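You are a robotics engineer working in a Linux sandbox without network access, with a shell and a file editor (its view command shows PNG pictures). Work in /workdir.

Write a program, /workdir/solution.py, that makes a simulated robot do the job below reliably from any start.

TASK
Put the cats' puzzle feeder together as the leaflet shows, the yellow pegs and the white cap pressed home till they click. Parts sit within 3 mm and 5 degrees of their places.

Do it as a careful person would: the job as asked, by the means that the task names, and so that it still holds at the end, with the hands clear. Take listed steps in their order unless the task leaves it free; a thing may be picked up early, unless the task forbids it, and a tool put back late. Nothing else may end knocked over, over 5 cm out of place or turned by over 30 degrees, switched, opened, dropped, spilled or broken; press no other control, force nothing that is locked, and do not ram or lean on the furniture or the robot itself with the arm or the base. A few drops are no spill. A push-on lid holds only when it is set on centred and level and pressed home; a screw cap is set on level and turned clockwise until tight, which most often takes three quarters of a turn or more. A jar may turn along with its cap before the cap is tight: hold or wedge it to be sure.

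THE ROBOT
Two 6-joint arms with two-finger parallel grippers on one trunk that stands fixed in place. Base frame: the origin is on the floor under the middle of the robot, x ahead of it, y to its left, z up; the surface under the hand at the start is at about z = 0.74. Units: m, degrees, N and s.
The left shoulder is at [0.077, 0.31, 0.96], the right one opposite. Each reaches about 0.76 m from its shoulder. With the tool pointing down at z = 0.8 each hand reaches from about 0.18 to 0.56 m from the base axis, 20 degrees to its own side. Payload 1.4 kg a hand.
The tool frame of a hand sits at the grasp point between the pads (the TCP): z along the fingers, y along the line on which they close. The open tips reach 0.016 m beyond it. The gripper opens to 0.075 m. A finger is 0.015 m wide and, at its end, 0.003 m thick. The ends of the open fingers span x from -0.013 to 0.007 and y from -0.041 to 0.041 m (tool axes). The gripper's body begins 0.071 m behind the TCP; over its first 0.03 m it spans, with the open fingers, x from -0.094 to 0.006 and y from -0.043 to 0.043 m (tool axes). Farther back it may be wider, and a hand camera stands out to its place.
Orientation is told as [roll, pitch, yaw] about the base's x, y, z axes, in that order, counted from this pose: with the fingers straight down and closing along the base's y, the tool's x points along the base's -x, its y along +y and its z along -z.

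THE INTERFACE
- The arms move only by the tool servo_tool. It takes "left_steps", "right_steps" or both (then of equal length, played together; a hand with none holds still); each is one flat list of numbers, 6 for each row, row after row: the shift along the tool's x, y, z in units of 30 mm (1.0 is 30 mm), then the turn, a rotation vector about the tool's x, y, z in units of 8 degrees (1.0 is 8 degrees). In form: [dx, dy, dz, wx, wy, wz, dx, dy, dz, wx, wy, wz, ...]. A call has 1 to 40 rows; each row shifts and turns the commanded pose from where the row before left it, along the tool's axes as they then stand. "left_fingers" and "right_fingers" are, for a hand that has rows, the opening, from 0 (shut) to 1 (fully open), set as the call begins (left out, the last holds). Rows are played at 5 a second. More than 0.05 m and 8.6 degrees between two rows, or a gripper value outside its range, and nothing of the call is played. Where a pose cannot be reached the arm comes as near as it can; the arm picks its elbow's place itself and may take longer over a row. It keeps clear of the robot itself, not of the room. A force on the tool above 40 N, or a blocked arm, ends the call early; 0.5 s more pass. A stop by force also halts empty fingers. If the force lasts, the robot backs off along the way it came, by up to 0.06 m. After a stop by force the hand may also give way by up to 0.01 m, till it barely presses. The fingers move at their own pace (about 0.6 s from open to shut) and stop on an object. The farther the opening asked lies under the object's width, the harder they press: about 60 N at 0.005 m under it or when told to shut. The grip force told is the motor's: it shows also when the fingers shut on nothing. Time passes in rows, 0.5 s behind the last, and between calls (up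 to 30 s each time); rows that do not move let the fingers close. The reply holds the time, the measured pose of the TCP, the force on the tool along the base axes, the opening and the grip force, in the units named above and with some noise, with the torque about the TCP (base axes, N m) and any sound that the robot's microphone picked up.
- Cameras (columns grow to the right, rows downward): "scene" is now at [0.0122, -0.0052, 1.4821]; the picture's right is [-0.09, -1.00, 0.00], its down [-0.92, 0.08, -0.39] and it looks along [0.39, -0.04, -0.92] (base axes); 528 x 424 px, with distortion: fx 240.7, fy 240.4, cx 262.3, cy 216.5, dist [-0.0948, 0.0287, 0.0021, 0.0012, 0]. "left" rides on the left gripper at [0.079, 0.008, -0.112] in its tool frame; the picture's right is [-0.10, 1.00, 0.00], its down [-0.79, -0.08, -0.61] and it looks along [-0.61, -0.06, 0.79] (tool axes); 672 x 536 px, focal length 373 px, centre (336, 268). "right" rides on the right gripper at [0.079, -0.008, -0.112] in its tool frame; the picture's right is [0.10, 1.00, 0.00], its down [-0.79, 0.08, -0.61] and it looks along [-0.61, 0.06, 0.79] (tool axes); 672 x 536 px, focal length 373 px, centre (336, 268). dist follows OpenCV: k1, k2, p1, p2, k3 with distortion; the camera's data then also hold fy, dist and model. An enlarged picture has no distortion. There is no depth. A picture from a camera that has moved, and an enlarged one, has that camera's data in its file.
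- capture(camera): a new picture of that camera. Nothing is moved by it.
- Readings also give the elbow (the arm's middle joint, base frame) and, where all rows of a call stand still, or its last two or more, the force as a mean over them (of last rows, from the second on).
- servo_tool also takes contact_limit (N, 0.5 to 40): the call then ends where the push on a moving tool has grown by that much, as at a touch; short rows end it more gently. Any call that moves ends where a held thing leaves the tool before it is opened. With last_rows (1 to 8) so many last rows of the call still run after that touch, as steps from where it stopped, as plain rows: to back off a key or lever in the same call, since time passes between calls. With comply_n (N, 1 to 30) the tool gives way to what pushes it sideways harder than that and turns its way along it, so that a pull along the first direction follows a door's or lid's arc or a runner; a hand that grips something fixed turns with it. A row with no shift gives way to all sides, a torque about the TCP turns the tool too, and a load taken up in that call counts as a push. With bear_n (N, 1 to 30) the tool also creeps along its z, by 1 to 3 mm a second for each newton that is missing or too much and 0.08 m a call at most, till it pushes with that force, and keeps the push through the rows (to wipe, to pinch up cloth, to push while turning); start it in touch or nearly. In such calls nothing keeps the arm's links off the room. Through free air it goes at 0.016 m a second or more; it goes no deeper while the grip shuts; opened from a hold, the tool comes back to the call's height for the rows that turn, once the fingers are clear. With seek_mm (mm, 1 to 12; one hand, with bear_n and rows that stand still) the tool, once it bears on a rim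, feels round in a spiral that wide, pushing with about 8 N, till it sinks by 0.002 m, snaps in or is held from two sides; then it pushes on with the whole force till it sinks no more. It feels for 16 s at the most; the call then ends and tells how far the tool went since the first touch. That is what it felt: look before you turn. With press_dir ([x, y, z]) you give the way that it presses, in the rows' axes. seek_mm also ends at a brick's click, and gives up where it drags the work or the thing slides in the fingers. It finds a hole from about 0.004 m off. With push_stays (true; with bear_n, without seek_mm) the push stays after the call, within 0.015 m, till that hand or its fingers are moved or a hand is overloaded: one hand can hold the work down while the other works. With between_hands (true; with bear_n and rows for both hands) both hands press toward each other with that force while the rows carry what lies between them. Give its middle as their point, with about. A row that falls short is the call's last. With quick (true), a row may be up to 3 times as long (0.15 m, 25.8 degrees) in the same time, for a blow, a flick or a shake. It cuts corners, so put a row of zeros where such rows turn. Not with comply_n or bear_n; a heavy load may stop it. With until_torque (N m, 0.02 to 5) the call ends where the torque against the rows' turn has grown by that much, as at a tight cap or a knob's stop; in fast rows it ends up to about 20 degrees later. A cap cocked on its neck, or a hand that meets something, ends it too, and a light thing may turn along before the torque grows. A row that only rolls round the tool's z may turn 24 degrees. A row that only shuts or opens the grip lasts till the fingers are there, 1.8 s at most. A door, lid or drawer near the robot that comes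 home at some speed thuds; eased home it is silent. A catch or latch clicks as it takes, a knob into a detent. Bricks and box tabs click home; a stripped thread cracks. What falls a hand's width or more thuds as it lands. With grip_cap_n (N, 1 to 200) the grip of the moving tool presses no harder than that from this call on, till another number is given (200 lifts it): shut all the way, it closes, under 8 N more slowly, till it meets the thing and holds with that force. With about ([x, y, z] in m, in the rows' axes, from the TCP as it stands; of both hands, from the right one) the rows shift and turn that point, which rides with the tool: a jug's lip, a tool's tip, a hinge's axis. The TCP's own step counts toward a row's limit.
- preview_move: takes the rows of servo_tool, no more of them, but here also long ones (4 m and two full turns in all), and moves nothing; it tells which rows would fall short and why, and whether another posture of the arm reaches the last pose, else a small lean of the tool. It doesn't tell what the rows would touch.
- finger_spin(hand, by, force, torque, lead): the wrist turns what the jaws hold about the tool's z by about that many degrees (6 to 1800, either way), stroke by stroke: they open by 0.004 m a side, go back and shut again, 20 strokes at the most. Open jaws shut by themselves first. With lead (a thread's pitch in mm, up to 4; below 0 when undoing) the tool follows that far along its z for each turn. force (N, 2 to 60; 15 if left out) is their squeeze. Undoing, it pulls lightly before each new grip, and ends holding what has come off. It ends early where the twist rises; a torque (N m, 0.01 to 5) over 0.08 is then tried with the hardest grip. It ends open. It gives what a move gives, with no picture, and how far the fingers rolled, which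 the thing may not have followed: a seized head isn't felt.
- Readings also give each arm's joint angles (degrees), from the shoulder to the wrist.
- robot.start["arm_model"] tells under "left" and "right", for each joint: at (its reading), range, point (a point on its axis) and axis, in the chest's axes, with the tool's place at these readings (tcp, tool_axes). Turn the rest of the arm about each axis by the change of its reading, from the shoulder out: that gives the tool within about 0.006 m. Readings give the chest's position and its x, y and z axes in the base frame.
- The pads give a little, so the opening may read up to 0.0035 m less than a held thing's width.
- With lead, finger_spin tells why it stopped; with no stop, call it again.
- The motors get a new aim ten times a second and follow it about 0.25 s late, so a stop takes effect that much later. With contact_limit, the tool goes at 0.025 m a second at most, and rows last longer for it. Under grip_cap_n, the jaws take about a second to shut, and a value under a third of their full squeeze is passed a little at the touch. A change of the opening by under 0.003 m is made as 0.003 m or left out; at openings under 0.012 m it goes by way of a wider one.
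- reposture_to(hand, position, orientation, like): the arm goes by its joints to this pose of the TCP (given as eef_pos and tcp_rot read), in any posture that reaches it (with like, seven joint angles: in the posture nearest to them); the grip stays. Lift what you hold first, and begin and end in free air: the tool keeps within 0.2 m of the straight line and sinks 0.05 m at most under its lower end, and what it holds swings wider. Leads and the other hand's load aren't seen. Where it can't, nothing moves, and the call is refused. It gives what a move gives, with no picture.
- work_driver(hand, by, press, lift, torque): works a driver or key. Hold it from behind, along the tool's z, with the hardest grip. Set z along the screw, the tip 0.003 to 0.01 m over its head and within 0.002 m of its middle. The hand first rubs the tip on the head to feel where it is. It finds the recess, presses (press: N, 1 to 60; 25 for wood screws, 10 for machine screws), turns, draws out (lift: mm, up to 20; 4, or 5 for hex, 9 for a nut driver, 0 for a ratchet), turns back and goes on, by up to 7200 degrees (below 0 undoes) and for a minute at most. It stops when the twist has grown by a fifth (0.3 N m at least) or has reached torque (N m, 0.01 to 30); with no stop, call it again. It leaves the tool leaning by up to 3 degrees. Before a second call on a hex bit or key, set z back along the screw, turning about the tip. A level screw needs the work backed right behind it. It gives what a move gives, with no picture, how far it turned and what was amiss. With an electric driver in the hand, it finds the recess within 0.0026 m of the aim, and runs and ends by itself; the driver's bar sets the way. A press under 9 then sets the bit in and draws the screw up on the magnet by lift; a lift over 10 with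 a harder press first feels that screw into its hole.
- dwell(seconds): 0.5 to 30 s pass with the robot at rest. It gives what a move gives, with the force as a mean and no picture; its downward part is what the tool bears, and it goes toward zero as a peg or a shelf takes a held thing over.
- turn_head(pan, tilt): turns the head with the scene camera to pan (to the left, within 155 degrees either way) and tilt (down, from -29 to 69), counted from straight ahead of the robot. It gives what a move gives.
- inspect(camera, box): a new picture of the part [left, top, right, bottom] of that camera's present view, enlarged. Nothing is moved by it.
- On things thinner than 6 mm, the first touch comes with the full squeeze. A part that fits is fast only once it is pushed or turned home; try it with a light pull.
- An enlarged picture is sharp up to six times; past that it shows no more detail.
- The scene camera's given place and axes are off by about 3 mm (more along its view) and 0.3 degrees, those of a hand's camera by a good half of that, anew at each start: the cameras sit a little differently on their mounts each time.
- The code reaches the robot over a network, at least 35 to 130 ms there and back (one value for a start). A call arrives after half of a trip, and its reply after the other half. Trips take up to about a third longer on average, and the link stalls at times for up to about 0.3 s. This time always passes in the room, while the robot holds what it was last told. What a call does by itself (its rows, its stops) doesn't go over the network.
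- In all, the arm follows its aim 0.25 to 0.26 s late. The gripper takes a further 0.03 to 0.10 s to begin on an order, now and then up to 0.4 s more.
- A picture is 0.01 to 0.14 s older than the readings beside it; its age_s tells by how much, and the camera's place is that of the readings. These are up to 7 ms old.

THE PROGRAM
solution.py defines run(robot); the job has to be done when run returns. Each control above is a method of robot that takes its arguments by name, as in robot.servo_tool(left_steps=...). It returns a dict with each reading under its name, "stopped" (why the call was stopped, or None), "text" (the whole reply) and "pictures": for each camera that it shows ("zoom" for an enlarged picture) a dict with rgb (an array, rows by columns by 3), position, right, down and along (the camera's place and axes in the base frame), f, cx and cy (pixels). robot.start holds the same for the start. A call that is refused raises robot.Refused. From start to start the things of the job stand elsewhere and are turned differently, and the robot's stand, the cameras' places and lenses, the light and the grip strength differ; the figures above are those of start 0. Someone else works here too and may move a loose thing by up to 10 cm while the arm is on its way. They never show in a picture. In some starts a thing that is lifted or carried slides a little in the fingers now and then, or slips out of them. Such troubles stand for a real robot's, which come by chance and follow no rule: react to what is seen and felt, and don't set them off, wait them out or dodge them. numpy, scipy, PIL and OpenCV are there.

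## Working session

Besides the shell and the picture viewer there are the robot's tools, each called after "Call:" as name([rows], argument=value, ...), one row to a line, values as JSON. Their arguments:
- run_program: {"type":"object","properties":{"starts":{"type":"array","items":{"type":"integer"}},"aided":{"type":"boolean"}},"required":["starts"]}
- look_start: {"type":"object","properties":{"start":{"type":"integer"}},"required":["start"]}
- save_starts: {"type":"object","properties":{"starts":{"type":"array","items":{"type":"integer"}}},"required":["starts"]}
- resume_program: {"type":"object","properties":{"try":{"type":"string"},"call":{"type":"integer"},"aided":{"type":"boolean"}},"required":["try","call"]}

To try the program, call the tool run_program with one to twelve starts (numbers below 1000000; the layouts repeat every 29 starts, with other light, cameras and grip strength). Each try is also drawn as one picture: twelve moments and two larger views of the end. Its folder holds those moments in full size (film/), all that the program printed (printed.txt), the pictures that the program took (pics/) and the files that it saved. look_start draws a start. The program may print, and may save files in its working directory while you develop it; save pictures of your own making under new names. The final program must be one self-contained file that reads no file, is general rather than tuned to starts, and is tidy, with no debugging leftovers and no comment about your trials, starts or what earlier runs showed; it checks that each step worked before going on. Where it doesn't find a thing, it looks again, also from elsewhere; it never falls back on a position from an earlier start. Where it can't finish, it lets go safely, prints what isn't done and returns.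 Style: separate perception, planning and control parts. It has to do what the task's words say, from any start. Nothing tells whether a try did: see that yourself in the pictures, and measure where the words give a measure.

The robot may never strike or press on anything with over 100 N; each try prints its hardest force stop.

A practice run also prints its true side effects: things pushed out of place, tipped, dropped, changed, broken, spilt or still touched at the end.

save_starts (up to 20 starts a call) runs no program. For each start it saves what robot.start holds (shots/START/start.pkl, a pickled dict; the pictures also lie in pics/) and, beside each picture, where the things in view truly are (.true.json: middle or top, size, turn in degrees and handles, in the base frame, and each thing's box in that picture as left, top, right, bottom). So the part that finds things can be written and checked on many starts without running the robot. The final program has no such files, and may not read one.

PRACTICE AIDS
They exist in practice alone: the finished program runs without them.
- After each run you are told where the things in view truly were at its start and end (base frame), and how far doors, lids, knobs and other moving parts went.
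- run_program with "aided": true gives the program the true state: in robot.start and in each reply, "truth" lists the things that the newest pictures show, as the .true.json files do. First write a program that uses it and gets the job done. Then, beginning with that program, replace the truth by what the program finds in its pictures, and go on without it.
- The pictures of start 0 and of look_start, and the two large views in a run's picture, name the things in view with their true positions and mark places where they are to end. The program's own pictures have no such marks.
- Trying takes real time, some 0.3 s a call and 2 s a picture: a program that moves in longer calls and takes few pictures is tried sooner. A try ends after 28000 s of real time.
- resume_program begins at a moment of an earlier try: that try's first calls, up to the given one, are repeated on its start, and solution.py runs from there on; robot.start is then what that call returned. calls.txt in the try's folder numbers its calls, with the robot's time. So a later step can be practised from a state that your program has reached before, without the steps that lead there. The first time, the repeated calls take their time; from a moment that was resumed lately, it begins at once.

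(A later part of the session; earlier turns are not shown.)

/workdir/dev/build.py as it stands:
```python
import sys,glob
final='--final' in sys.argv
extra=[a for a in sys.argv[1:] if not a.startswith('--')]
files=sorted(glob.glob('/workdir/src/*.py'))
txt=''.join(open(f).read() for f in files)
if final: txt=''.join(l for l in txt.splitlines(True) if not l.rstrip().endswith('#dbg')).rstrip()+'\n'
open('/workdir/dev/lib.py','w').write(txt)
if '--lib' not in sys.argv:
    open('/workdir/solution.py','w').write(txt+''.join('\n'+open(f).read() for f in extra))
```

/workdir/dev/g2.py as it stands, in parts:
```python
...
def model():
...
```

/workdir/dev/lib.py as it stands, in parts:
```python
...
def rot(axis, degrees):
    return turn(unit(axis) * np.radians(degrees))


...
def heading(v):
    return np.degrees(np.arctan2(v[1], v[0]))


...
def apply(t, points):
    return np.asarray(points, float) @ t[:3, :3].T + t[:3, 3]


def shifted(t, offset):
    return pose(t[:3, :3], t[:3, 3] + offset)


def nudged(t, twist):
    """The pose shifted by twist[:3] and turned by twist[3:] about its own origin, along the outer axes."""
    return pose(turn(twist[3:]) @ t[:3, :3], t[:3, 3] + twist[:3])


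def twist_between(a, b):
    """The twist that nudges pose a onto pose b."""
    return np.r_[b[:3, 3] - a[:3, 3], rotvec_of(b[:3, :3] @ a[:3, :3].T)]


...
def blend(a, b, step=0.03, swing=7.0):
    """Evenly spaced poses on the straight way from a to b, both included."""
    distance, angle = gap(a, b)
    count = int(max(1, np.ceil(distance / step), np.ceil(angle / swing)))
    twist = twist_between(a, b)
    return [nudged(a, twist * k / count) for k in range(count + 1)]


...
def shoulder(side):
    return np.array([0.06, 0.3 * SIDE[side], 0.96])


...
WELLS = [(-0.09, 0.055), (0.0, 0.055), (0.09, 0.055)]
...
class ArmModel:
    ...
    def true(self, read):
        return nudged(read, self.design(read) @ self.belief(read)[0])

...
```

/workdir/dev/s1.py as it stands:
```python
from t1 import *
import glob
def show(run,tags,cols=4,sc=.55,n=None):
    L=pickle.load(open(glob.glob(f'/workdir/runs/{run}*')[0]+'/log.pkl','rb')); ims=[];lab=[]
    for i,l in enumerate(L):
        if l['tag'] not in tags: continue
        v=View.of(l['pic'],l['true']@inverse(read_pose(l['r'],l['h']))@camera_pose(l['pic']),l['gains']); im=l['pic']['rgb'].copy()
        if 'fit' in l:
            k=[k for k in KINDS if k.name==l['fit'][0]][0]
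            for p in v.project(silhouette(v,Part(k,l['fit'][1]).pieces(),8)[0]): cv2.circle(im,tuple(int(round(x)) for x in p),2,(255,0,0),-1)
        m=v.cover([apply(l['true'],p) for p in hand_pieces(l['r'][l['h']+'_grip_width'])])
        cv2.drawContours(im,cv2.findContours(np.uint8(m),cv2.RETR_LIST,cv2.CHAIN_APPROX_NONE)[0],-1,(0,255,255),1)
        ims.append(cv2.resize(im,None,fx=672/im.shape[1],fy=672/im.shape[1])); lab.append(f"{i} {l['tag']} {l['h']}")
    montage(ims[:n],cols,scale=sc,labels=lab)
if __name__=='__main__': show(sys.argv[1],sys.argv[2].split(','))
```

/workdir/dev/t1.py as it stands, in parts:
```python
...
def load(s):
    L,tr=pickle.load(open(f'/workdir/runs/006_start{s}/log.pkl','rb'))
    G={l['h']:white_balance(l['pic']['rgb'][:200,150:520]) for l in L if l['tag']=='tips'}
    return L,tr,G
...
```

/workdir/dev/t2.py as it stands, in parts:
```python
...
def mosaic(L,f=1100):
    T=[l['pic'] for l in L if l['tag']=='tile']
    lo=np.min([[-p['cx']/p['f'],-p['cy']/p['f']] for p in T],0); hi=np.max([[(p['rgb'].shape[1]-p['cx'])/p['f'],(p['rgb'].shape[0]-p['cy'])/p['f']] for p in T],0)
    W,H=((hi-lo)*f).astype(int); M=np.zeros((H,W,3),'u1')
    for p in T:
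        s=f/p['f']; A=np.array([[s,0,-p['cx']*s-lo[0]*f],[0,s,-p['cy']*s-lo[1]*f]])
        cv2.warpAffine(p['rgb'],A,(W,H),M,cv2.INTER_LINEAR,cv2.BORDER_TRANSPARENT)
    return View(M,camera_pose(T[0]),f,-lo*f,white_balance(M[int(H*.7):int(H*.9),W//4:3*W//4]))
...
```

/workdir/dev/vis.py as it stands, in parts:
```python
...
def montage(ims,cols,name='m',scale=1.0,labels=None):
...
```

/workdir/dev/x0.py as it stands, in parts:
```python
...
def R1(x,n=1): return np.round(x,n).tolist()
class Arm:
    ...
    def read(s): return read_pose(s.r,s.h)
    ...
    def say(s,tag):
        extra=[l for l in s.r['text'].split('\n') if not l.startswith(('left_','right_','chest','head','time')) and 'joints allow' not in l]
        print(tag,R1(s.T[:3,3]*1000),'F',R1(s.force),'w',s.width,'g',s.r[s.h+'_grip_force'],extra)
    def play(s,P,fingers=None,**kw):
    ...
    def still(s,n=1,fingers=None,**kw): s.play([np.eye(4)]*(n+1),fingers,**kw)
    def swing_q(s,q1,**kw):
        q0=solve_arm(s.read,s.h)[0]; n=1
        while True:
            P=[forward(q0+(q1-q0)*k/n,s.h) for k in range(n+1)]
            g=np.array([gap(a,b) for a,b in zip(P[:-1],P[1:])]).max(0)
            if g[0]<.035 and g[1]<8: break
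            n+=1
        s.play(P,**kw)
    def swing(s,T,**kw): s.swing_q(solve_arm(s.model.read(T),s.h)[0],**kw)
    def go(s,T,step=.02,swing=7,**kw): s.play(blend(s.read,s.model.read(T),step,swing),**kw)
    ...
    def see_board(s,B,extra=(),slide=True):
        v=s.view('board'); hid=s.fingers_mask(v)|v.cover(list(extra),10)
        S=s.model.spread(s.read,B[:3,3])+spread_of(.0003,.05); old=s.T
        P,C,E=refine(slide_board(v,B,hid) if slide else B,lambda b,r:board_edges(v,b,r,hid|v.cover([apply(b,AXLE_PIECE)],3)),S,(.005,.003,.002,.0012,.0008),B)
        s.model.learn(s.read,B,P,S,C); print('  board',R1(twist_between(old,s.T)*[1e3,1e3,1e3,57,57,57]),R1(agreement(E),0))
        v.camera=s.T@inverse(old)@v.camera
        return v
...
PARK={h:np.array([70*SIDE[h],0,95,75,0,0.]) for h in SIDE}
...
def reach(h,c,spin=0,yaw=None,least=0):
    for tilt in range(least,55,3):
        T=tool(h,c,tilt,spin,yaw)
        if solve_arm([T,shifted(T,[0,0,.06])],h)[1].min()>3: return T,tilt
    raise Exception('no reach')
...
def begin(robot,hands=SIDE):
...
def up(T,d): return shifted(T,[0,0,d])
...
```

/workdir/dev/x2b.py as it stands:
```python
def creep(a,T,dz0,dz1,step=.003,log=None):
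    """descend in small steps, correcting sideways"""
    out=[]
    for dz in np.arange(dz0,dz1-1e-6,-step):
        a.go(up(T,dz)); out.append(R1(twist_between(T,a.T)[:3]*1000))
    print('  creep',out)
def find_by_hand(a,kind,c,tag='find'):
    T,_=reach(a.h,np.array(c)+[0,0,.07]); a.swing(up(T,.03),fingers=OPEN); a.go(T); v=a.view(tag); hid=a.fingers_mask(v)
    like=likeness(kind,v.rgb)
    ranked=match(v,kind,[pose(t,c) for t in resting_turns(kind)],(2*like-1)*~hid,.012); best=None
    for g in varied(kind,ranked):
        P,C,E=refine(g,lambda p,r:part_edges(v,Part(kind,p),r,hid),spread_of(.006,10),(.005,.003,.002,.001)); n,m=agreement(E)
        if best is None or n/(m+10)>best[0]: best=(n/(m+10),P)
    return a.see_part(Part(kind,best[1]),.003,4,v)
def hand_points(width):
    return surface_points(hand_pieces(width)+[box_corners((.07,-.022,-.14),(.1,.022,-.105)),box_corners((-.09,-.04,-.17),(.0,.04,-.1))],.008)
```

```bash
cd /workdir && for s in 1 0; do cut -c1-420 $(ls -d runs/*_start$s | tail -1)/printed.txt | tail -n +7 | grep -v '^  board'; done
```

```text
board [450.0, 35.0, 740.0] -47
on [436.5, 28.5, 776.4] F [3.2, -2.3, 5.7] w 0.0096 g 0.1 []
drag [414.2, 7.9, 777.4] F [8.7, 3.9, 16.3] w 0.0086 g 0.1 []
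board [450.0, 35.0, 740.0] -47
on [437.0, 27.9, 776.2] F [3.7, -2.1, 5.9] w 0.0096 g 0.2 []
drag [414.2, 6.1, 777.1] F [6.9, 4.9, 16.3] w 0.0086 g 0.1 []
board [450.0, 34.0, 740.0] -47
   part spinner [-0.1, 0.3, 1.1, -0.8, 1.2, -0.4] [144.0, 210.0] [0.26, 0.06, 0.63]
grip [518.3, -383.9, 767.2] F [2.0, -0.5, 0.9] w 0.0208 g 54.3 []
   held spinner [2.5, -2.2, 1.7, 1.5, -0.5, -1.6] [66.0, 108.0] [0.12, 0.23, 0.44]
   held spinner [-0.4, 0.1, 0.4, 0.1, -0.1, -0.0] [68.0, 110.0] [0.11, 0.25, 0.46]
above spinner [1.8, 1.1, 51.7] [482.5, -67.9, 846.3] F [-5.5, -2.9, -1.0] w 0.0208 g 53.4 []
STOP [481.1, -67.7, 791.8] F [-1.5, -1.1, 4.4] w 0.0208 g 54.1 ['the right tool went since the first touch: [-0.0006, 0.0005, -0.01]', 'stopped in row 10 (right hand): it sank and bears again, or is held from two sides; the commanded pose is now the measured one']
seek 7.0s [0.2, 0.6, -2.7] [481.1, -67.7, 791.8] F [-1.5, -1.1, 4.4] w 0.0208 g 54.1 ['the right tool went since the first touch: [-0.0006, 0.0005, -0.01]', 'stopped in row 10 (right hand): it sank and bears again, or is held from two sides; the commanded pose is now the measured one']
   T paddle spinner [97.8, -46.1, 40.0] 0
   part cap [-1.5, 0.1, 2.3, -1.0, 0.5, -0.7] [32.0, 44.0] [0.49, 0.06, 1.06]
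grip [366.7, -314.7, 757.4] F [0.1, -0.3, -0.1] w 0.0169 g 54.8 []
above cap [1.2, 3.0, 21.5] [483.2, -65.7, 834.7] F [5.5, 2.9, 0.5] w 0.0169 g 54.4 []
seek 18.2s [1.2, 5.2, 8.9] [482.7, -63.8, 822.1] F [-0.3, -0.8, 8.8] w 0.0169 g 53.9 ['the right tool went since the first touch: [-0.0003, 0.0009, 0.0005]']
   T paddle spinner [97.2, -46.8, 40.0] 0
   T axle cap [69.1, -34.4, 35.0] 180
   part tunnel [0.1, 0.1, 0.5, -0.1, -0.0, 0.1] [218.0, 282.0] [0.16, 0.05, 0.22]
tunnel tilt 23.10110454072995 23
   part tunnel [-0.6, 1.5, -0.1, -0.2, 0.0, 0.4] [249.0, 288.0] [0.18, 0.04, 0.23]
grip [570.3, -202.5, 765.6] F [2.4, 0.6, 0.1] w 0.0523 g 53.2 []
   held tunnel [-1.3, 0.7, -1.7, -0.3, -0.4, -0.4] [111.0, 200.0] [0.13, 0.13, 0.14]
   held tunnel [-0.1, -0.5, 1.0, 0.3, -0.1, 0.0] [109.0, 199.0] [0.12, 0.12, 0.1]
above tunnel [0.6, 1.6, 17.5] [348.7, 74.9, 799.5] F [-2.4, -3.5, -0.1] w 0.0523 g 54.1 []
seek 18.8s [4.0, 12.8, 9.3] [351.7, 85.8, 791.2] F [-0.2, -0.0, 8.8] w 0.0523 g 53.6 ['the right tool went since the first touch: [-0.0007, -0.0003, -0.0001]']
   T paw tunnel [-72.6, -29.4, 53.0] 23
board [490.0, -49.0, 740.0] -135
on [477.3, -41.8, 777.6] F [1.1, 1.4, 6.4] w 0.0103 g 0.1 []
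drag [439.5, 0.4, 778.1] F [6.4, -5.4, 17.4] w 0.0094 g 0.0 []
board [489.0, -49.0, 740.0] -135
on [475.3, -42.3, 777.2] F [1.3, 1.3, 5.4] w 0.0103 g 0.1 []
drag [441.9, -4.5, 777.8] F [7.2, -5.6, 17.5] w 0.0094 g 0.0 []
board [489.0, -49.0, 740.0] -135
   part spinner [1.0, -0.0, -1.4, -0.7, -0.3, -0.2] [146.0, 213.0] [0.25, 0.07, 0.63]
grip [479.5, -458.8, 770.5] F [-1.1, 0.4, 0.9] w 0.0212 g 59.8 []
   held spinner [1.9, 0.5, 2.9, 1.8, 7.2, 4.2] [50.0, 110.0] [0.19, 0.14, 0.31]
   held spinner [-0.7, -0.6, 0.7, -1.5, 6.2, -4.1] [69.0, 118.0] [0.21, 0.06, 0.29]
above spinner [1.0, 1.3, 49.9] [382.2, -82.8, 841.7] F [4.8, 1.9, -0.1] w 0.0212 g 59.8 []
STOP [383.0, -84.0, 787.8] F [-0.9, -0.1, 5.3] w 0.0212 g 59.8 ['the right tool went since the first touch: [-0.0007, -0.0002, -0.0174]', 'stopped in row 10 (right hand): it sank and bears again, or is held from two sides; the commanded pose is now the measured one']
seek 7.7s [2.4, 0.1, -3.7] [383.0, -84.0, 787.8] F [-0.9, -0.1, 5.3] w 0.0212 g 59.8 ['the right tool went since the first touch: [-0.0007, -0.0002, -0.0174]', 'stopped in row 10 (right hand): it sank and bears again, or is held from two sides; the commanded pose is now the measured one']
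   T paddle spinner [98.3, -47.4, 40.0] 0
   part cap [-1.4, 0.4, 0.5, 0.7, -0.8, -0.2] [30.0, 44.0] [0.46, 0.16, 1.01]
grip [360.1, -427.8, 758.6] F [0.3, -0.4, 0.6] w 0.0168 g 60.2 []
above cap [-0.7, -0.5, 15.9] [384.7, -84.8, 829.2] F [1.1, 1.0, -0.4] w 0.0168 g 59.9 []
STOP [385.1, -85.0, 814.7] F [0.6, 0.4, 9.5] w 0.0168 g 60.1 ['the right tool went since the first touch: [-0.0007, -0.0012, -0.0012]', 'heard: snap', 'stopped in row 10 (right hand): it sank and bears again, or is held from two sides; the commanded pose is now the measured one']
seek 12.1s [0.1, -0.5, 1.4] [385.1, -85.0, 814.7] F [0.6, 0.4, 9.5] w 0.0168 g 60.1 ['the right tool went since the first touch: [-0.0007, -0.0012, -0.0012]', 'heard: snap', 'stopped in row 10 (right hand): it sank and bears again, or is held from two sides; the commanded pose is now the measured one']
   T paddle spinner [98.3, -47.4, 40.0] 0
   T axle cap [98.3, -46.0, 65.0] 0
   part tunnel [0.3, 0.0, -0.1, 0.8, -0.0, 0.2] [223.0, 276.0] [0.2, 0.04, 0.23]
tunnel tilt 0.2585959466340027 0
   part tunnel [-0.8, -2.0, 0.7, 0.3, -0.0, -0.1] [184.0, 287.0] [0.26, 0.05, 0.22]
grip [611.9, -421.1, 777.9] F [0.4, -0.1, 0.1] w 0.0522 g 59.9 []
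   held tunnel [0.9, -0.2, 2.0, -0.3, 0.3, -0.5] [123.0, 184.0] [0.13, 0.13, 0.12]
   held tunnel [-1.8, -0.8, -2.4, -0.3, 0.4, -0.0] [122.0, 189.0] [0.12, 0.13, 0.13]
above tunnel [-49.0, -34.1, 54.4] [478.6, 22.4, 841.3] F [2.4, 1.1, -2.3] w 0.0522 g 59.8 ['right hand out of reach, approached as far as the arm can: row 1 (row 1: joint 4 at its end (1 is at the shoulder); short by 0.016 m and 0.0 degrees)']
seek 21.1s [-52.8, -34.0, 10.6] [474.3, 22.3, 797.6] F [-0.2, 1.1, 7.5] w 0.0522 g 60.4 ['the right tool went since the first touch: [-0.0008, -0.0005, 0.0012]']
   T paw tunnel [-28.3, -58.0, 55.0] 0
```

```bash
cd /workdir && cat > dev/x5.py <<'E'
def quiet(f,*a,**k):
    import io,contextlib
    with contextlib.redirect_stdout(io.StringIO()): return f(*a,**k)
def main(robot):
    A,B,tr=begin(robot,['left']); a=A['left']
    for m,spin in (((-.05,0),0),((.05,.01),60)):
        T,tilt=reach('left',apply(B,(*m,.022+.015)),spin); print('tilt',tilt)
        rad=rot(Z,heading(T[:3,3]-shoulder('left')))
        e=lambda:R1(twist_between(T,a.T)[:3]@rad*1000)
        def cam():
            import copy; keep=copy.deepcopy(a.model); quiet(a.see_board,B,slide=False); o=e(); a.model=keep; return o
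        dn=lambda:R1(-a.T[2,:3],4)
        a.swing(up(T,.06),fingers=.004); a.see_board(B); a.go(up(T,.01)); a.see_board(B)
        for k in range(5):
            a.go(up(T,.02)); o=e(); a.go(up(T,.008)); o1=e(); t0=a.r['time']; a.still(6,bear_n=2,press_dir=dn()); print(' hop',o,o1,'->',e(),cam(),R1(a.force),round(a.r['time']-t0,1))
        for d in ((2,0),(-2,0),(-2,0),(2,0),(0,2),(0,-2),(0,-2),(0,2)):
            P=blend(a.read,shifted(a.read,rad@np.r_[d,0]/1000),.001); a.play(P+[P[-1]],bear_n=2,press_dir=dn()); print(' slide',d,e(),cam(),R1(a.force))
        for f in (5,10,20): a.still(6,bear_n=f,press_dir=dn()); print(' bear',f,e(),cam(),R1(a.force))
        a.go(up(T,.03))
        for amp in (.004,.008):
          o=[]
          for k in range(5):
            G=a.model.read(up(T,.03)); P=[a.read]+[shifted(G,amp*(1-j/8)*(-1)**j*rad@[.5,.5,1]) for j in range(9)]; a.play(P); o.append(R1(np.array(e())-[0,0,30]))
          print(' dither',amp,o)
        o=[]
        for k in range(6): a.go(up(T,.03)); o.append(R1(np.array(e())-[0,0,30]))
        print(' plain',o); o=[]
        for k in range(6):
            a.play([a.read,nudged(a.read,.5*twist_between(a.T,up(T,.033)))]); o.append(R1(np.array(e())-[0,0,33]))
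        print(' half',o)
E
python3 dev/build.py dev/x0.py dev/x1b.py dev/x2b.py dev/x5.py; cd dev;  python3 s1.py 010_start1 heldz,inz,capz,outz
```

```text
(no output)
```

Call:
run_program(starts=[3], aided=true)

```text
start 3: the program ran to its end; ended at 180 s after 151 calls; force stops 0; side effects: none; picture: runs/011_start3/film.png
truly, at the start (base frame, m): puzzle board middle [0.434, 0.001, 0.773], turned -66.0 degrees; treat cup middle [0.457, 0.268, 0.764], turned -33.0 degrees; cup lid middle [0.349, 0.322, 0.754], turned 110.0 degrees; treat cup middle [0.53, 0.285, 0.764], turned -90.0 degrees; cup lid middle [0.501, 0.362, 0.76], turned 71.0 degrees; treat cup middle [0.613, 0.285, 0.764], turned -90.0 degrees; cup lid middle [0.6, 0.411, 0.759], turned 24.0 degrees; paw tunnel middle [0.614, -0.417, 0.773], turned -82.0 degrees; paddle spinner middle [0.485, -0.405, 0.76], turned -172.0 degrees; puzzle peg middle [0.388, -0.25, 0.747], turned -156.0 degrees; puzzle peg middle [0.5, -0.283, 0.777], turned 0.0 degrees; puzzle peg middle [0.558, -0.392, 0.753], turned 153.0 degrees; puzzle peg middle [0.579, -0.308, 0.753], turned 80.0 degrees; axle cap middle [0.283, -0.367, 0.749], turned 23.0 degrees; cup board middle [0.53, 0.325, 0.743], turned -90.0 degrees; spinner board middle [0.53, -0.335, 0.75], turned -90.0 degrees
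truly, at the end (base frame, m): puzzle board middle [0.434, 0.001, 0.773], turned -66.0 degrees; cup lid middle [0.501, 0.362, 0.76], turned 71.0 degrees; cup lid middle [0.6, 0.411, 0.759], turned 24.0 degrees; paw tunnel middle [0.614, -0.417, 0.773], turned -82.0 degrees; paddle spinner middle [0.485, -0.405, 0.76], turned -172.0 degrees; puzzle peg middle [0.388, -0.25, 0.747], turned -156.0 degrees; puzzle peg middle [0.5, -0.283, 0.777], turned 0.0 degrees; puzzle peg middle [0.558, -0.392, 0.753], turned 153.0 degrees; puzzle peg middle [0.579, -0.308, 0.753], turned 80.0 degrees; axle cap middle [0.283, -0.367, 0.749], turned 23.0 degrees; spinner board middle [0.53, -0.335, 0.75], turned -90.0 degrees; puzzle leaflet middle [0.798, -0.048, 0.873], turned -85.0 degrees; cup board middle [0.53, 0.325, 0.743], turned -90.0 degrees
.2]
 slide (0, 2) [3.3, 0.8, -2.4] [3.3, 1.4, -1.8] [-3.8, 1.7, 5.6]
 bear 5 [3.2, 0.1, -2.4] [3.1, 0.9, -1.7] [-0.5, 0.5, 6.0]
 bear 10 [3.2, 0.1, -2.9] [3.1, 0.9, -1.8] [-0.9, 0.8, 9.3]
 bear 20 [3.4, 0.0, -3.9] [3.4, 0.9, -2.0] [-0.2, 0.5, 14.9]
 dither 0.004 [[-5.0, 0.7, -14.1], [0.8, -0.7, 1.1], [0.5, -0.4, 0.6], [-0.1, 0.2, 0.7], [-0.9, 0.9, -0.1]]
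 dither 0.008 [[-0.2, -0.7, -1.0], [1.9, -0.4, 1.5], [-1.4, -0.5, -0.3], [1.5, 1.0, 0.4], [-0.5, -0.1, -0.4]]
 plain [[0.3, -0.0, 1.0], [1.3, -0.1, 0.9], [-1.7, 0.6, -3.2], [-1.1, -0.7, -0.3], [0.7, -0.0, 0.0], [0.1, 0.0, -0.3]]
 half [[-0.2, 0.5, -2.8], [-0.9, -0.3, -2.4], [-1.2, -0.1, -1.8], [-0.7, 0.1, -0.8], [0.5, -1.0, 1.6], [0.7, 0.8, 1.0]]
tilt 9
  board [1.7, 1.6, -0.5, 0.2, -0.0, 0.1] [198.0, 229.0]
  board [0.4, 0.5, -0.0, -0.0, -0.0, 0.0] [186.0, 211.0]
 hop [-2.2, -1.2, 16.7] [0.6, 0.5, 10.5] -> [1.9, 0.5, -0.9] [2.0, -0.1, -0.9] [0.5, -0.3, 2.0] 1.8
 hop [-1.6, 0.1, 12.7] [0.9, -0.9, 7.9] -> [1.9, -0.4, -1.0] [2.0, -0.6, -0.9] [0.4, -0.2, 1.5] 1.8
 hop [-4.0, 0.4, 5.4] [2.7, 1.4, 12.6] -> [3.5, -0.3, 0.3] [3.7, -0.9, 0.1] [0.7, -0.7, 0.8] 1.8
 hop [-1.6, 0.9, 14.8] [2.7, 0.0, 14.0] -> [3.1, -1.0, -0.8] [3.3, -1.3, -0.7] [0.5, -0.2, 1.3] 1.8
 hop [-3.8, 0.1, 8.8] [1.6, 0.2, 12.3] -> [3.6, -0.0, 0.8] [3.7, -0.8, 0.6] [-0.1, -0.0, 0.8] 1.8
 slide (2, 0) [4.5, -0.0, -0.9] [4.5, -0.6, -0.9] [-2.7, 1.1, 0.7]
 slide (-2, 0) [4.3, -1.4, -1.3] [4.5, -1.5, -0.9] [-5.7, 4.1, 4.1]
 slide (-2, 0) [4.2, -0.1, -1.2] [4.3, -0.5, -0.7] [1.1, -0.6, 4.6]
 slide (2, 0) [4.2, -0.1, -1.1] [4.4, -0.4, -0.7] [-1.1, 1.4, 4.6]
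 slide (0, 2) [4.2, 0.6, -1.3] [4.3, -0.6, -1.0] [-1.7, 1.7, 3.4]
 slide (0, -2) [4.4, -0.5, -1.2] [4.5, -0.8, -0.9] [-2.9, 2.0, 4.1]
 slide (0, -2) [4.3, -1.5, -1.3] [4.5, -0.9, -0.9] [-1.0, 1.8, 4.6]
 slide (0, 2) [4.4, -0.5, -1.2] [4.7, -0.8, -0.8] [-2.1, 1.6, 4.4]
 bear 5 [4.4, -0.5, -1.5] [4.7, -0.8, -0.9] [-0.3, 0.9, 6.0]
 bear 10 [4.5, -1.6, -2.3] [4.7, -1.4, -1.0] [-1.0, 1.7, 8.6]
 bear 20 [4.4, -1.2, -3.6] [4.6, -0.6, -1.8] [-2.2, 3.0, 13.9]
 dither 0.004 [[-4.7, -1.3, -20.0], [0.0, -0.1, 0.2], [0.6, 0.6, 2.0], [-0.9, 0.3, -1.0], [-0.9, -0.0, -1.9]]
 dither 0.008 [[1.7, 0.7, 4.4], [-1.6, -1.0, -4.1], [0.4, -0.6, 1.8], [0.5, -0.1, -0.5], [-1.9, 0.3, -1.1]]
 plain [[1.5, 0.4, 2.2], [-0.1, 0.5, -0.5], [-0.3, -0.1, -0.6], [0.4, -0.1, 1.5], [-1.1, -0.1, -1.5], [0.5, 0.1, 0.4]]
 half [[0.4, -0.1, -1.1], [0.4, -0.1, -1.0], [1.8, 1.2, 2.1], [1.4, 0.6, 1.3], [-1.7, -1.7, -2.3], [0.8, -0.9, 1.5]]
```

```bash
cd /workdir && cut -c1-420 $(ls -d runs/*_start3 | tail -1)/printed.txt | grep -v '^  board' | head -24
```

```text
tilt 0
 hop [-1.9, 0.0, 13.6] [-0.9, 0.9, 8.8] -> [1.5, 0.3, -1.8] [1.5, 0.9, -1.6] [-0.0, 0.0, 1.5] 1.8
 hop [-3.5, 0.1, 14.0] [3.0, 1.1, 12.2] -> [2.4, 0.7, -1.9] [2.5, 0.9, -1.7] [-0.2, 0.0, 1.9] 1.8
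 hop [-2.9, 0.3, 10.9] [2.6, 0.1, 11.1] -> [3.4, -0.6, -1.9] [3.4, -0.5, -1.8] [-0.5, 0.6, 1.5] 1.8
 hop [-2.8, 0.3, 14.7] [1.5, 1.0, 11.4] -> [2.4, 0.3, -1.9] [2.4, 0.8, -1.6] [-1.0, 0.7, 1.7] 1.8
 hop [-2.6, 0.1, 11.8] [2.2, 1.0, 11.9] -> [3.1, -0.1, -2.2] [3.1, 0.7, -2.0] [-1.7, 1.1, 1.4] 1.8
 slide (2, 0) [3.4, 1.0, -2.5] [3.3, 1.5, -2.0] [-2.8, 1.5, 3.9]
 slide (-2, 0) [3.4, 0.1, -2.2] [3.2, 0.8, -1.9] [1.1, -1.8, 3.9]
 slide (-2, 0) [3.2, -0.2, -2.2] [3.3, 0.7, -1.9] [0.5, 0.2, 5.0]
 slide (2, 0) [3.2, 0.1, -2.3] [3.3, 0.8, -1.9] [-1.4, 2.3, 3.7]
 slide (0, 2) [3.1, 0.8, -2.3] [3.0, 1.0, -1.7] [-2.0, 1.9, 5.4]
 slide (0, -2) [3.2, 0.1, -2.3] [3.4, 0.8, -1.9] [-1.8, -0.1, 4.0]
 slide (0, -2) [3.4, -1.0, -2.5] [3.5, 0.7, -2.1] [-1.9, 1.6, 4.2]
 slide (0, 2) [3.3, 0.8, -2.4] [3.3, 1.4, -1.8] [-3.8, 1.7, 5.6]
 bear 5 [3.2, 0.1, -2.4] [3.1, 0.9, -1.7] [-0.5, 0.5, 6.0]
 bear 10 [3.2, 0.1, -2.9] [3.1, 0.9, -1.8] [-0.9, 0.8, 9.3]
 bear 20 [3.4, 0.0, -3.9] [3.4, 0.9, -2.0] [-0.2, 0.5, 14.9]
 dither 0.004 [[-5.0, 0.7, -14.1], [0.8, -0.7, 1.1], [0.5, -0.4, 0.6], [-0.1, 0.2, 0.7], [-0.9, 0.9, -0.1]]
 dither 0.008 [[-0.2, -0.7, -1.0], [1.9, -0.4, 1.5], [-1.4, -0.5, -0.3], [1.5, 1.0, 0.4], [-0.5, -0.1, -0.4]]
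 plain [[0.3, -0.0, 1.0], [1.3, -0.1, 0.9], [-1.7, 0.6, -3.2], [-1.1, -0.7, -0.3], [0.7, -0.0, 0.0], [0.1, 0.0, -0.3]]
 half [[-0.2, 0.5, -2.8], [-0.9, -0.3, -2.4], [-1.2, -0.1, -1.8], [-0.7, 0.1, -0.8], [0.5, -1.0, 1.6], [0.7, 0.8, 1.0]]
tilt 9
 hop [-2.2, -1.2, 16.7] [0.6, 0.5, 10.5] -> [1.9, 0.5, -0.9] [2.0, -0.1, -0.9] [0.5, -0.3, 2.0] 1.8
 hop [-1.6, 0.1, 12.7] [0.9, -0.9, 7.9] -> [1.9, -0.4, -1.0] [2.0, -0.6, -0.9] [0.4, -0.2, 1.5] 1.8
```

View /workdir/v/m.png

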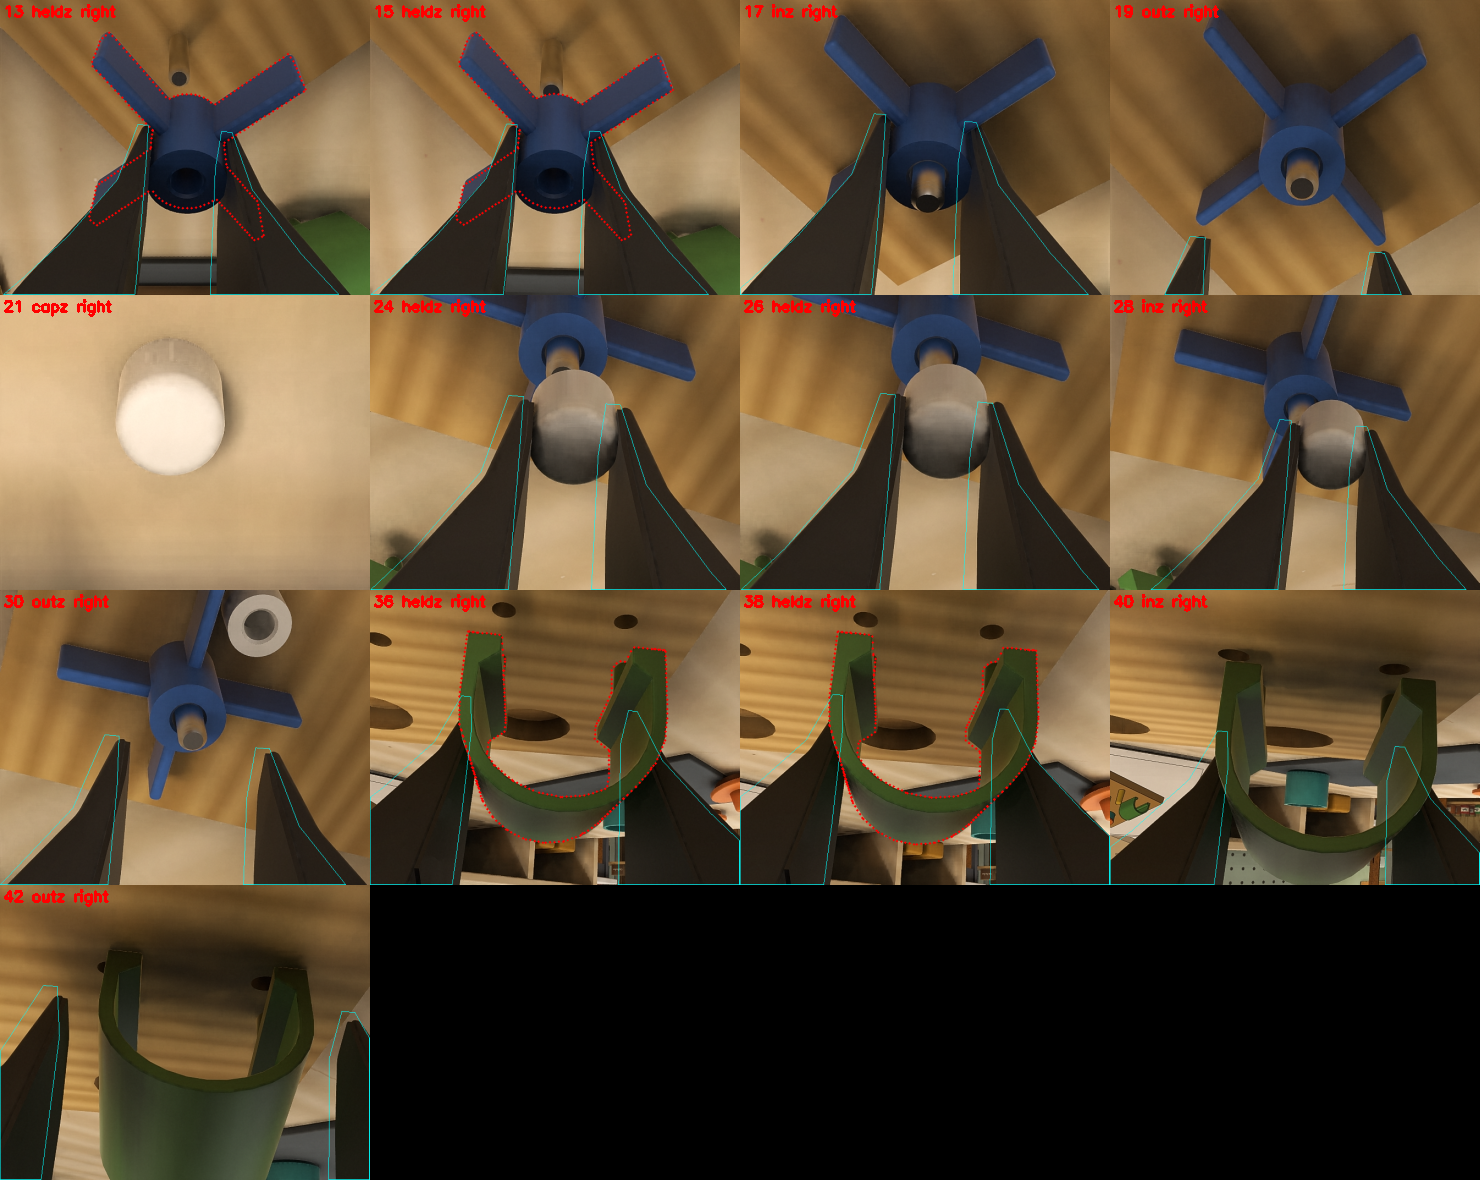

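```bash
cd /workdir && cat > dev/x6.py <<'E'
def quiet(f,*a,**k):
    import io,contextlib
    with contextlib.redirect_stdout(io.StringIO()): return f(*a,**k)
def main(robot):
    A,B,tr=begin(robot,['left']); a=A['left']
    for m,spin in (((-.05,0),0),((.05,.01),60)):
        T,tilt=reach('left',apply(B,(*m,.022+.015)),spin); print('tilt',tilt)
        rad=rot(Z,heading(T[:3,3]-shoulder('left')))
        e=lambda:R1(twist_between(T,a.T)[:3]@rad*1000)
        a.swing(up(T,.06),fingers=.004); quiet(a.see_board,B); a.go(up(T,.02)); quiet(a.see_board,B); a.go(up(T,.05)); a.go(up(T,.05))
        G=a.model.read(T); cur=[up(G,.05)]
        def cmd(dz,step,off=(0,0)):
            N=shifted(G,rad@[off[0],off[1],dz]); a.play(blend(cur[0],N,step)); cur[0]=N
        for step in (.003,.007,.014):
            o=[];o2=[]
            for k in range(4): cmd(.05,.02); cmd(.014,step); o.append(e())
            for k in range(4): cmd(.035,.02); cmd(-.008,step); o2.append(e())
            print(' step',step,'air',o,'\n     touch',o2,R1(a.force))
        o=[]
        for off in ((.002,0),(-.002,0),(0,.002),(0,-.002),(0,0),(0,.001),(0,0)):
            cmd(.035,.02,off); cmd(-.008,.007,off); o.append(e())
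        print(' off',o); o=[]
        for off in ((0,.002),(0,-.002),(0,0),(0,.001),(0,0)):
            cmd(.035,.02,(off[0],off[1]+.006)); cmd(-.008,.007,off); o.append(e())
        print(' slant',o); a.go(up(T,.08))
    w=min(WELLS,key=lambda w:np.linalg.norm(apply(B,(*w,0))-shoulder('left')))
    T,tilt=reach('left',apply(B,(w[0],.0885,.022+.015-.008)),yaw=heading(B[:3,0])); a.swing(up(T,.06),fingers=.04); a.see_board(B); a.go(up(T,.02)); a.go(up(T,-.003)); a.say('at'); a.still(6,0.); a.say('pinch')
    T=a.T
    for k in range(1,5): a.go(shifted(T,[-.025*k,0,0]),step=.01); a.say('drag')
    a.still(3,.04); a.go(up(a.T,.1)); a.swing_q(PARK['left'])
E
python3 dev/build.py dev/x0.py dev/x1b.py dev/x2b.py dev/x6.py
```

```text
(no output)
```

Call:
run_program(starts=[3], aided=true)

```text
start 3: the program ran to its end; ended at 300 s after 183 calls; force stops 0; side effects: none; picture: runs/012_start3/film.png
truly, at the start (base frame, m): puzzle board middle [0.434, 0.001, 0.773], turned -66.0 degrees; treat cup middle [0.457, 0.268, 0.764], turned -33.0 degrees; cup lid middle [0.349, 0.322, 0.754], turned 110.0 degrees; treat cup middle [0.53, 0.285, 0.764], turned -90.0 degrees; cup lid middle [0.501, 0.362, 0.76], turned 71.0 degrees; treat cup middle [0.613, 0.285, 0.764], turned -90.0 degrees; cup lid middle [0.6, 0.411, 0.759], turned 24.0 degrees; paw tunnel middle [0.614, -0.417, 0.773], turned -82.0 degrees; paddle spinner middle [0.485, -0.405, 0.76], turned -172.0 degrees; puzzle peg middle [0.388, -0.25, 0.747], turned -156.0 degrees; puzzle peg middle [0.5, -0.283, 0.777], turned 0.0 degrees; puzzle peg middle [0.558, -0.392, 0.753], turned 153.0 degrees; puzzle peg middle [0.579, -0.308, 0.753], turned 80.0 degrees; axle cap middle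 [0.283, -0.367, 0.749], turned 23.0 degrees; cup board middle [0.53, 0.325, 0.743], turned -90.0 degrees; spinner board middle [0.53, -0.335, 0.75], turned -90.0 degrees
truly, at the end (base frame, m): puzzle board middle [0.357, -0.004, 0.773], turned -56.0 degrees; treat cup middle [0.457, 0.268, 0.764], turned -33.0 degrees; cup lid middle [0.349, 0.322, 0.754], turned 110.0 degrees; treat cup middle [0.53, 0.285, 0.764], turned -90.0 degrees; cup lid middle [0.501, 0.362, 0.76], turned 71.0 degrees; treat cup middle [0.613, 0.285, 0.764], turned -90.0 degrees; cup lid middle [0.6, 0.411, 0.759], turned 24.0 degrees; paw tunnel middle [0.614, -0.417, 0.773], turned -82.0 degrees; paddle spinner middle [0.485, -0.405, 0.76], turned -172.0 degrees; puzzle peg middle [0.388, -0.25, 0.747], turned -156.0 degrees; puzzle peg middle [0.5, -0.283, 0.777], turned 0.0 degrees; puzzle peg middle [0.558, -0.392, 0.753], turned 153.0 degrees; puzzle peg middle [0.579, -0.308, 0.753], turned 80.0 degrees; axle cap middle [0.283, -0.367, 0.749], turned 23.0 degrees
  board [1.5, 1.0, -8.8, 0.2, -0.1, -2.4] [203.0, 244.0]
  board [-0.9, -1.4, 0.9, -0.3, -0.3, -0.2] [225.0, 268.0]
  board [1.6, 1.1, 0.2, 0.0, -0.1, 0.3] [232.0, 275.0]
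tilt 0
 step 0.003 air [[1.1, 0.2, 19.7], [1.5, 0.4, 19.4], [1.0, 0.4, 19.5], [0.2, 0.7, 18.5]] 
     touch [[0.5, 0.8, -1.4], [-0.2, 0.4, -1.6], [-0.7, 0.8, -1.6], [-0.7, 0.5, -1.7]] [2.3, -0.6, 4.7]
 step 0.007 air [[-1.4, 1.3, 15.7], [-1.7, 1.2, 15.8], [-1.0, 0.1, 16.7], [-1.5, 1.8, 16.5]] 
     touch [[-0.4, 2.2, -1.0], [-1.7, 1.3, -1.7], [-2.3, 2.0, -1.5], [-2.1, 1.2, -1.5]] [-1.8, 2.3, 2.4]
 step 0.014 air [[-2.8, 2.3, 17.2], [-2.8, 2.4, 17.3], [-1.0, 2.2, 17.0], [-2.2, 2.2, 17.8]] 
     touch [[-1.6, 1.9, -1.6], [-1.0, 2.9, -1.7], [-1.1, 2.2, -1.5], [-1.5, 3.5, -1.5]] [-2.1, 0.8, 3.9]
 off [[1.1, 3.1, -1.6], [-3.5, 2.5, -1.3], [-2.3, 4.8, -1.4], [-1.7, 1.8, -1.4], [-1.9, 3.0, -1.7], [-3.1, 4.1, -1.1], [-2.8, 3.9, -1.5]]
 slant [[-2.9, 6.4, -1.5], [-2.5, 2.8, -1.3], [-2.6, 4.0, -1.6], [-3.6, 5.5, -1.3], [-2.9, 3.9, -1.1]]
tilt 9
 step 0.003 air [[1.9, -1.6, 19.7], [2.6, -1.8, 18.6], [1.3, -1.6, 19.9], [1.5, -0.2, 21.3]] 
     touch [[2.5, 0.0, 1.0], [0.8, -1.6, 0.2], [1.9, -1.7, 3.0], [1.8, -1.3, 3.1]] [-0.6, 0.1, 0.7]
 step 0.007 air [[1.5, -1.6, 24.6], [2.3, -1.3, 27.2], [1.7, -1.2, 26.1], [2.4, -0.6, 25.5]] 
     touch [[1.5, -1.2, 2.4], [2.9, -1.7, 3.3], [2.7, -0.2, 3.2], [2.1, -0.9, 2.7]] [-1.2, 1.1, 1.0]
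 step 0.014 air [[1.9, 0.0, 24.8], [-0.0, -0.2, 21.0], [0.5, -0.6, 23.7], [2.2, -0.8, 26.5]] 
     touch [[1.3, -0.1, 1.7], [1.3, -0.0, 2.5], [1.8, 1.6, 1.9], [1.9, 1.9, 3.5]] [-4.4, 2.0, 1.0]
 off [[3.5, 1.9, 3.2], [-0.0, 2.6, 3.1], [1.5, 3.8, 2.2], [1.4, 1.7, 2.1], [3.1, 2.6, 3.2], [1.0, 3.7, 2.0], [2.0, 2.6, 3.1]]
 slant [[0.4, 7.0, 1.7], [-0.1, 3.1, 0.5], [1.5, 4.5, 2.0], [0.5, 6.3, 2.8], [0.0, 5.9, 0.3]]
  board [-0.9, -1.8, -0.7, -0.1, -0.0, 0.1] [201.0, 247.0]
at [478.7, 119.8, 766.1] F [-8.6, 3.0, 1.0] w 0.0401 g 0.0 []
pinch [477.9, 121.2, 767.0] F [0.6, -0.7, 0.7] w 0.0209 g 51.0 []
drag [472.2, 120.3, 766.8] F [5.7, -0.7, 0.9] w 0.0211 g 51.0 []
drag [444.9, 123.4, 767.1] F [9.9, 1.1, 0.0] w 0.0212 g 50.9 []
drag [401.2, 122.5, 768.2] F [8.0, 0.1, 0.0] w 0.0225 g 50.8 []
drag [379.1, 120.5, 768.9] F [3.8, 1.8, -2.5] w 0.023 g 51.2 []
```

```bash
cd /workdir && cut -c1-420 $(ls -d runs/*_start3 | tail -1)/printed.txt | grep -v '^  board' | head -9
```

```text
tilt 0
 step 0.003 air [[1.1, 0.2, 19.7], [1.5, 0.4, 19.4], [1.0, 0.4, 19.5], [0.2, 0.7, 18.5]] 
     touch [[0.5, 0.8, -1.4], [-0.2, 0.4, -1.6], [-0.7, 0.8, -1.6], [-0.7, 0.5, -1.7]] [2.3, -0.6, 4.7]
 step 0.007 air [[-1.4, 1.3, 15.7], [-1.7, 1.2, 15.8], [-1.0, 0.1, 16.7], [-1.5, 1.8, 16.5]] 
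     touch [[-0.4, 2.2, -1.0], [-1.7, 1.3, -1.7], [-2.3, 2.0, -1.5], [-2.1, 1.2, -1.5]] [-1.8, 2.3, 2.4]
 step 0.014 air [[-2.8, 2.3, 17.2], [-2.8, 2.4, 17.3], [-1.0, 2.2, 17.0], [-2.2, 2.2, 17.8]] 
     touch [[-1.6, 1.9, -1.6], [-1.0, 2.9, -1.7], [-1.1, 2.2, -1.5], [-1.5, 3.5, -1.5]] [-2.1, 0.8, 3.9]
 off [[1.1, 3.1, -1.6], [-3.5, 2.5, -1.3], [-2.3, 4.8, -1.4], [-1.7, 1.8, -1.4], [-1.9, 3.0, -1.7], [-3.1, 4.1, -1.1], [-2.8, 3.9, -1.5]]
 slant [[-2.9, 6.4, -1.5], [-2.5, 2.8, -1.3], [-2.6, 4.0, -1.6], [-3.6, 5.5, -1.3], [-2.9, 3.9, -1.1]]
```

```bash
cd /workdir
cat dev/shapefit.py; python3 - <<'E'
import json,glob,numpy as np
for s in range(15):
    tr=json.load(open(glob.glob(f'/workdir/shots/{s}/pics/*scene*.true.json')[0]))
    if isinstance(tr,dict): tr=tr.get('things',tr)
    print(s,[(t['name'][:7],t['centre'][:2],t['yaw'],t['size'] if s==0 else '') for t in tr if t['name'] in('cup board','spinner board','puzzle leaflet')],max(t['centre'][0] for t in tr if 'leaf' not in t['name']))
E
```

```text
from t1 import *
from scipy.optimize import least_squares
from scipy.sparse import lil_matrix
def tun(p):
    R,zc,t,zb,fi,fh,fc,pr,ptip,pch=p
    arc=np.radians(np.linspace(0,180,13)); top=29-zc
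    wall=[[((R-d)*np.cos(a),zc+(top-d)*np.sin(a)) for d in (t,0)] for a in arc]
    P=[prism(a+b,28) for a,b in zip(wall[:-1],wall[1:])]
    for s in (1,-1):
        P.append(prism([(s*x,z) for x in (R-t,R) for z in (zb,zc)],28))
        P.append(prism([(s*x,z) for x,z in ((fi,zb),(R,zb),(fi,zb+fh),(R-t,zb+fc))],28))
    return P+[lathe((ptip,-29),(pr,-29+pch),(pr,zb),middle=(s*.0215,0),count=16) for s in (1,-1)]
M={'cup':([21.5,1.5,23,20],lambda p:([lathe((p[0],-18),(p[2],-18+p[1]),(23,18))],((p[3]/1e3,.018,1),))),
 'lid':([-9.5,-6.5,23,-5.5,7.5,7.5,12,5],lambda p:([lathe((18,-14.5),(19.5,p[0])),lathe((24,p[0]),(24,p[1]),(p[2],p[3])),lathe((p[4],-6),(p[5],p[6]),(p[7],14.5))],())),
 'tunnel':([26.5,2.5,3,-17,16.5,5,11,3.8,2.4,2],lambda p:(tun(p),())),
 'peg':([3.2,-26,5,-17,7,26,5,8],lambda p:([lathe((p[0],-29),(p[2],p[1]),(p[2],p[3])),lathe((p[7],p[3]),(p[4],p[5]),(p[6],29))],())),
 'spinner':([9.5,1.8,-11,7.5,4,10],lambda p:([lathe((p[5],-14.5),(p[0],14.5)),block((-38,-p[1],p[2]),(38,p[1],p[3])),block((-p[1],-38,p[2]),(p[1],38,p[3]))],((p[4]/1e3,.0145,1),))),
 'cap':([8.2,7,6.8],lambda p:([lathe((9,-9),(p[0],p[1]),(p[2],9))],((.004,-.009,-1),)))}
def sdist(view,pieces,px):
    out=np.full(len(px),1e9)
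    for piece in pieces:
        u=view.project(piece); o=cv2.convexHull(np.float32(u),returnPoints=False)[:,0]
        c=u[o]; s=u[np.roll(o,-1)]-c; n=unit(np.c_[s[:,1],-s[:,0]])
        out=np.minimum(out,(px@n.T-(n*c).sum(1)).max(1))
    return out
def calibrate(name,data,rounds=3,p0=None):
    K0=[k for k in KINDS if k.name==name][0]; p=np.array(p0 or M[name][0],float); pinit=p.copy(); n=len(p)
    for rd in range(rounds):
        pc,b=M[name][1](p); K=Kind(name,pc,K0.colour,b,K0.period); obs=[]
        for d in data:
            v,hid=d['v'],d['hid']
            d['P'],_,_=refine(d['P'],lambda P,r:part_edges(v,Part(K,P),r,hid),spread_of(.006,8),(.003,.002,.0015))
            E=part_edges(v,Part(K,d['P']),.0018 if rd<2 else .001,hid); a,m=agreement(E); d['s']=a/max(m,1)
            obs.append([(v.project(e.points)+e.normals*e.offsets[:,None])[e.weights>.7] for e in E])
        def res(x):
            pc,b=M[name][1](x[:n]); r=[(x[:n]-pinit)*0.3]
            for i,(d,o) in enumerate(zip(data,obs)):
                P=nudged(d['P'],x[n+6*i:n+6*i+6]*1e-3); sc=1000/d['v'].scale(P[:3,3])*2.5
                r.append(sdist(d['v'],[apply(P,q) for q in pc],o[0])*sc)
                if len(o)>1: r.append(sdist(d['v'],[apply(P,ring(b[0][0],b[0][1]))],o[1])*sc)
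                r.append(x[n+6*i:n+6*i+6]*[.05,.05,.05,.005,.005,.005])
            return np.concatenate(r)
        cnt=[sum(len(e) for e in o[:2])+6 for o in obs]; S=lil_matrix((n+sum(cnt),n+6*len(data)),dtype=int); S[:,:n]=1; k=n
        for i,c in enumerate(cnt): S[k:k+c,n+6*i:n+6*i+6]=1; k+=c
        sol=least_squares(res,np.r_[p,np.zeros(6*len(data))],jac_sparsity=S,loss='cauchy',f_scale=.5,max_nfev=15,x_scale='jac',diff_step=None)
        p=sol.x[:n]
        for i,d in enumerate(data): d['P']=nudged(d['P'],sol.x[n+6*i:n+6*i+6]*1e-3)
    print(name,len(data),np.round(p,2).tolist(),'score',np.round(np.median([d['s'] for d in data]),2),'rms',np.round(np.median(abs(sol.fun)),2))
if __name__=='__main__':
    F=pickle.load(open('fits.pkl','rb'))
    for name,th in (('cup',.8),('lid',.8),('tunnel',.7),('peg',.85),('spinner',.3)):
        calibrate(name,[dict(v=View.of(f[3],camera_pose(f[3]),f[4]),hid=f[6],P=f[5]) for f in F if f[2]==name and f[7]>th],4)
0 [('cup boa', [0.53, 0.275], -90.0, [0.16, 0.25, 0.006]), ('spinner', [0.53, -0.385], -90.0, [0.17, 0.25, 0.02])] 0.662
1 [('cup boa', [0.53, 0.375], -90.0, ''), ('spinner', [0.541, -0.299], -87.0, '')] 0.652
2 [('spinner', [0.53, -0.285], -90.0, ''), ('cup boa', [0.53, 0.375], -90.0, '')] 0.632
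3 [('cup boa', [0.53, 0.325], -90.0, ''), ('spinner', [0.53, -0.335], -90.0, '')] 0.614
4 [('cup boa', [0.53, 0.375], -90.0, ''), ('spinner', [0.53, -0.285], -90.0, '')] 0.689
5 [('cup boa', [0.53, 0.375], -90.0, ''), ('spinner', [0.53, -0.285], -90.0, '')] 0.648
6 [('cup boa', [0.474, 0.389], -98.0, ''), ('spinner', [0.53, -0.285], -90.0, '')] 0.641
7 [('spinner', [0.538, -0.395], -86.0, ''), ('cup boa', [0.53, 0.275], -90.0, '')] 0.658
8 [('spinner', [0.53, -0.335], -90.0, ''), ('cup boa', [0.53, 0.325], -90.0, '')] 0.626
9 [('spinner', [0.53, -0.385], -90.0, ''), ('cup boa', [0.513, 0.27], -87.0, '')] 0.702
10 [('spinner', [0.58, -0.435], -90.0, ''), ('cup boa', [0.58, 0.225], -90.0, '')] 0.722
11 [('spinner', [0.58, -0.435], -90.0, ''), ('cup boa', [0.58, 0.225], -90.0, '')] 0.697
12 [('spinner', [0.531, -0.385], -93.0, ''), ('cup boa', [0.53, 0.275], -90.0, '')] 0.685
13 [('cup boa', [0.53, 0.375], -90.0, ''), ('spinner', [0.53, -0.285], -90.0, '')] 0.671
14 [('spinner', [0.53, -0.289], -90.0, ''), ('cup boa', [0.536, 0.361], -86.0, '')] 0.613
```

```bash
cd /workdir/dev && cat > t5.py <<'E'
from t2 import *
ims=[]
for s in (3,10,13):
    L,tr,G=load(s); v=mosaic(L); ims.append(np.uint8(np.clip(v.rgb*255,0,255)))
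    print(s,v.size)
montage(ims,1,scale=.62)
E
python3 t5.py
```

```text
3 [2001  765]
10 [2004  764]
13 [2002  765]
```

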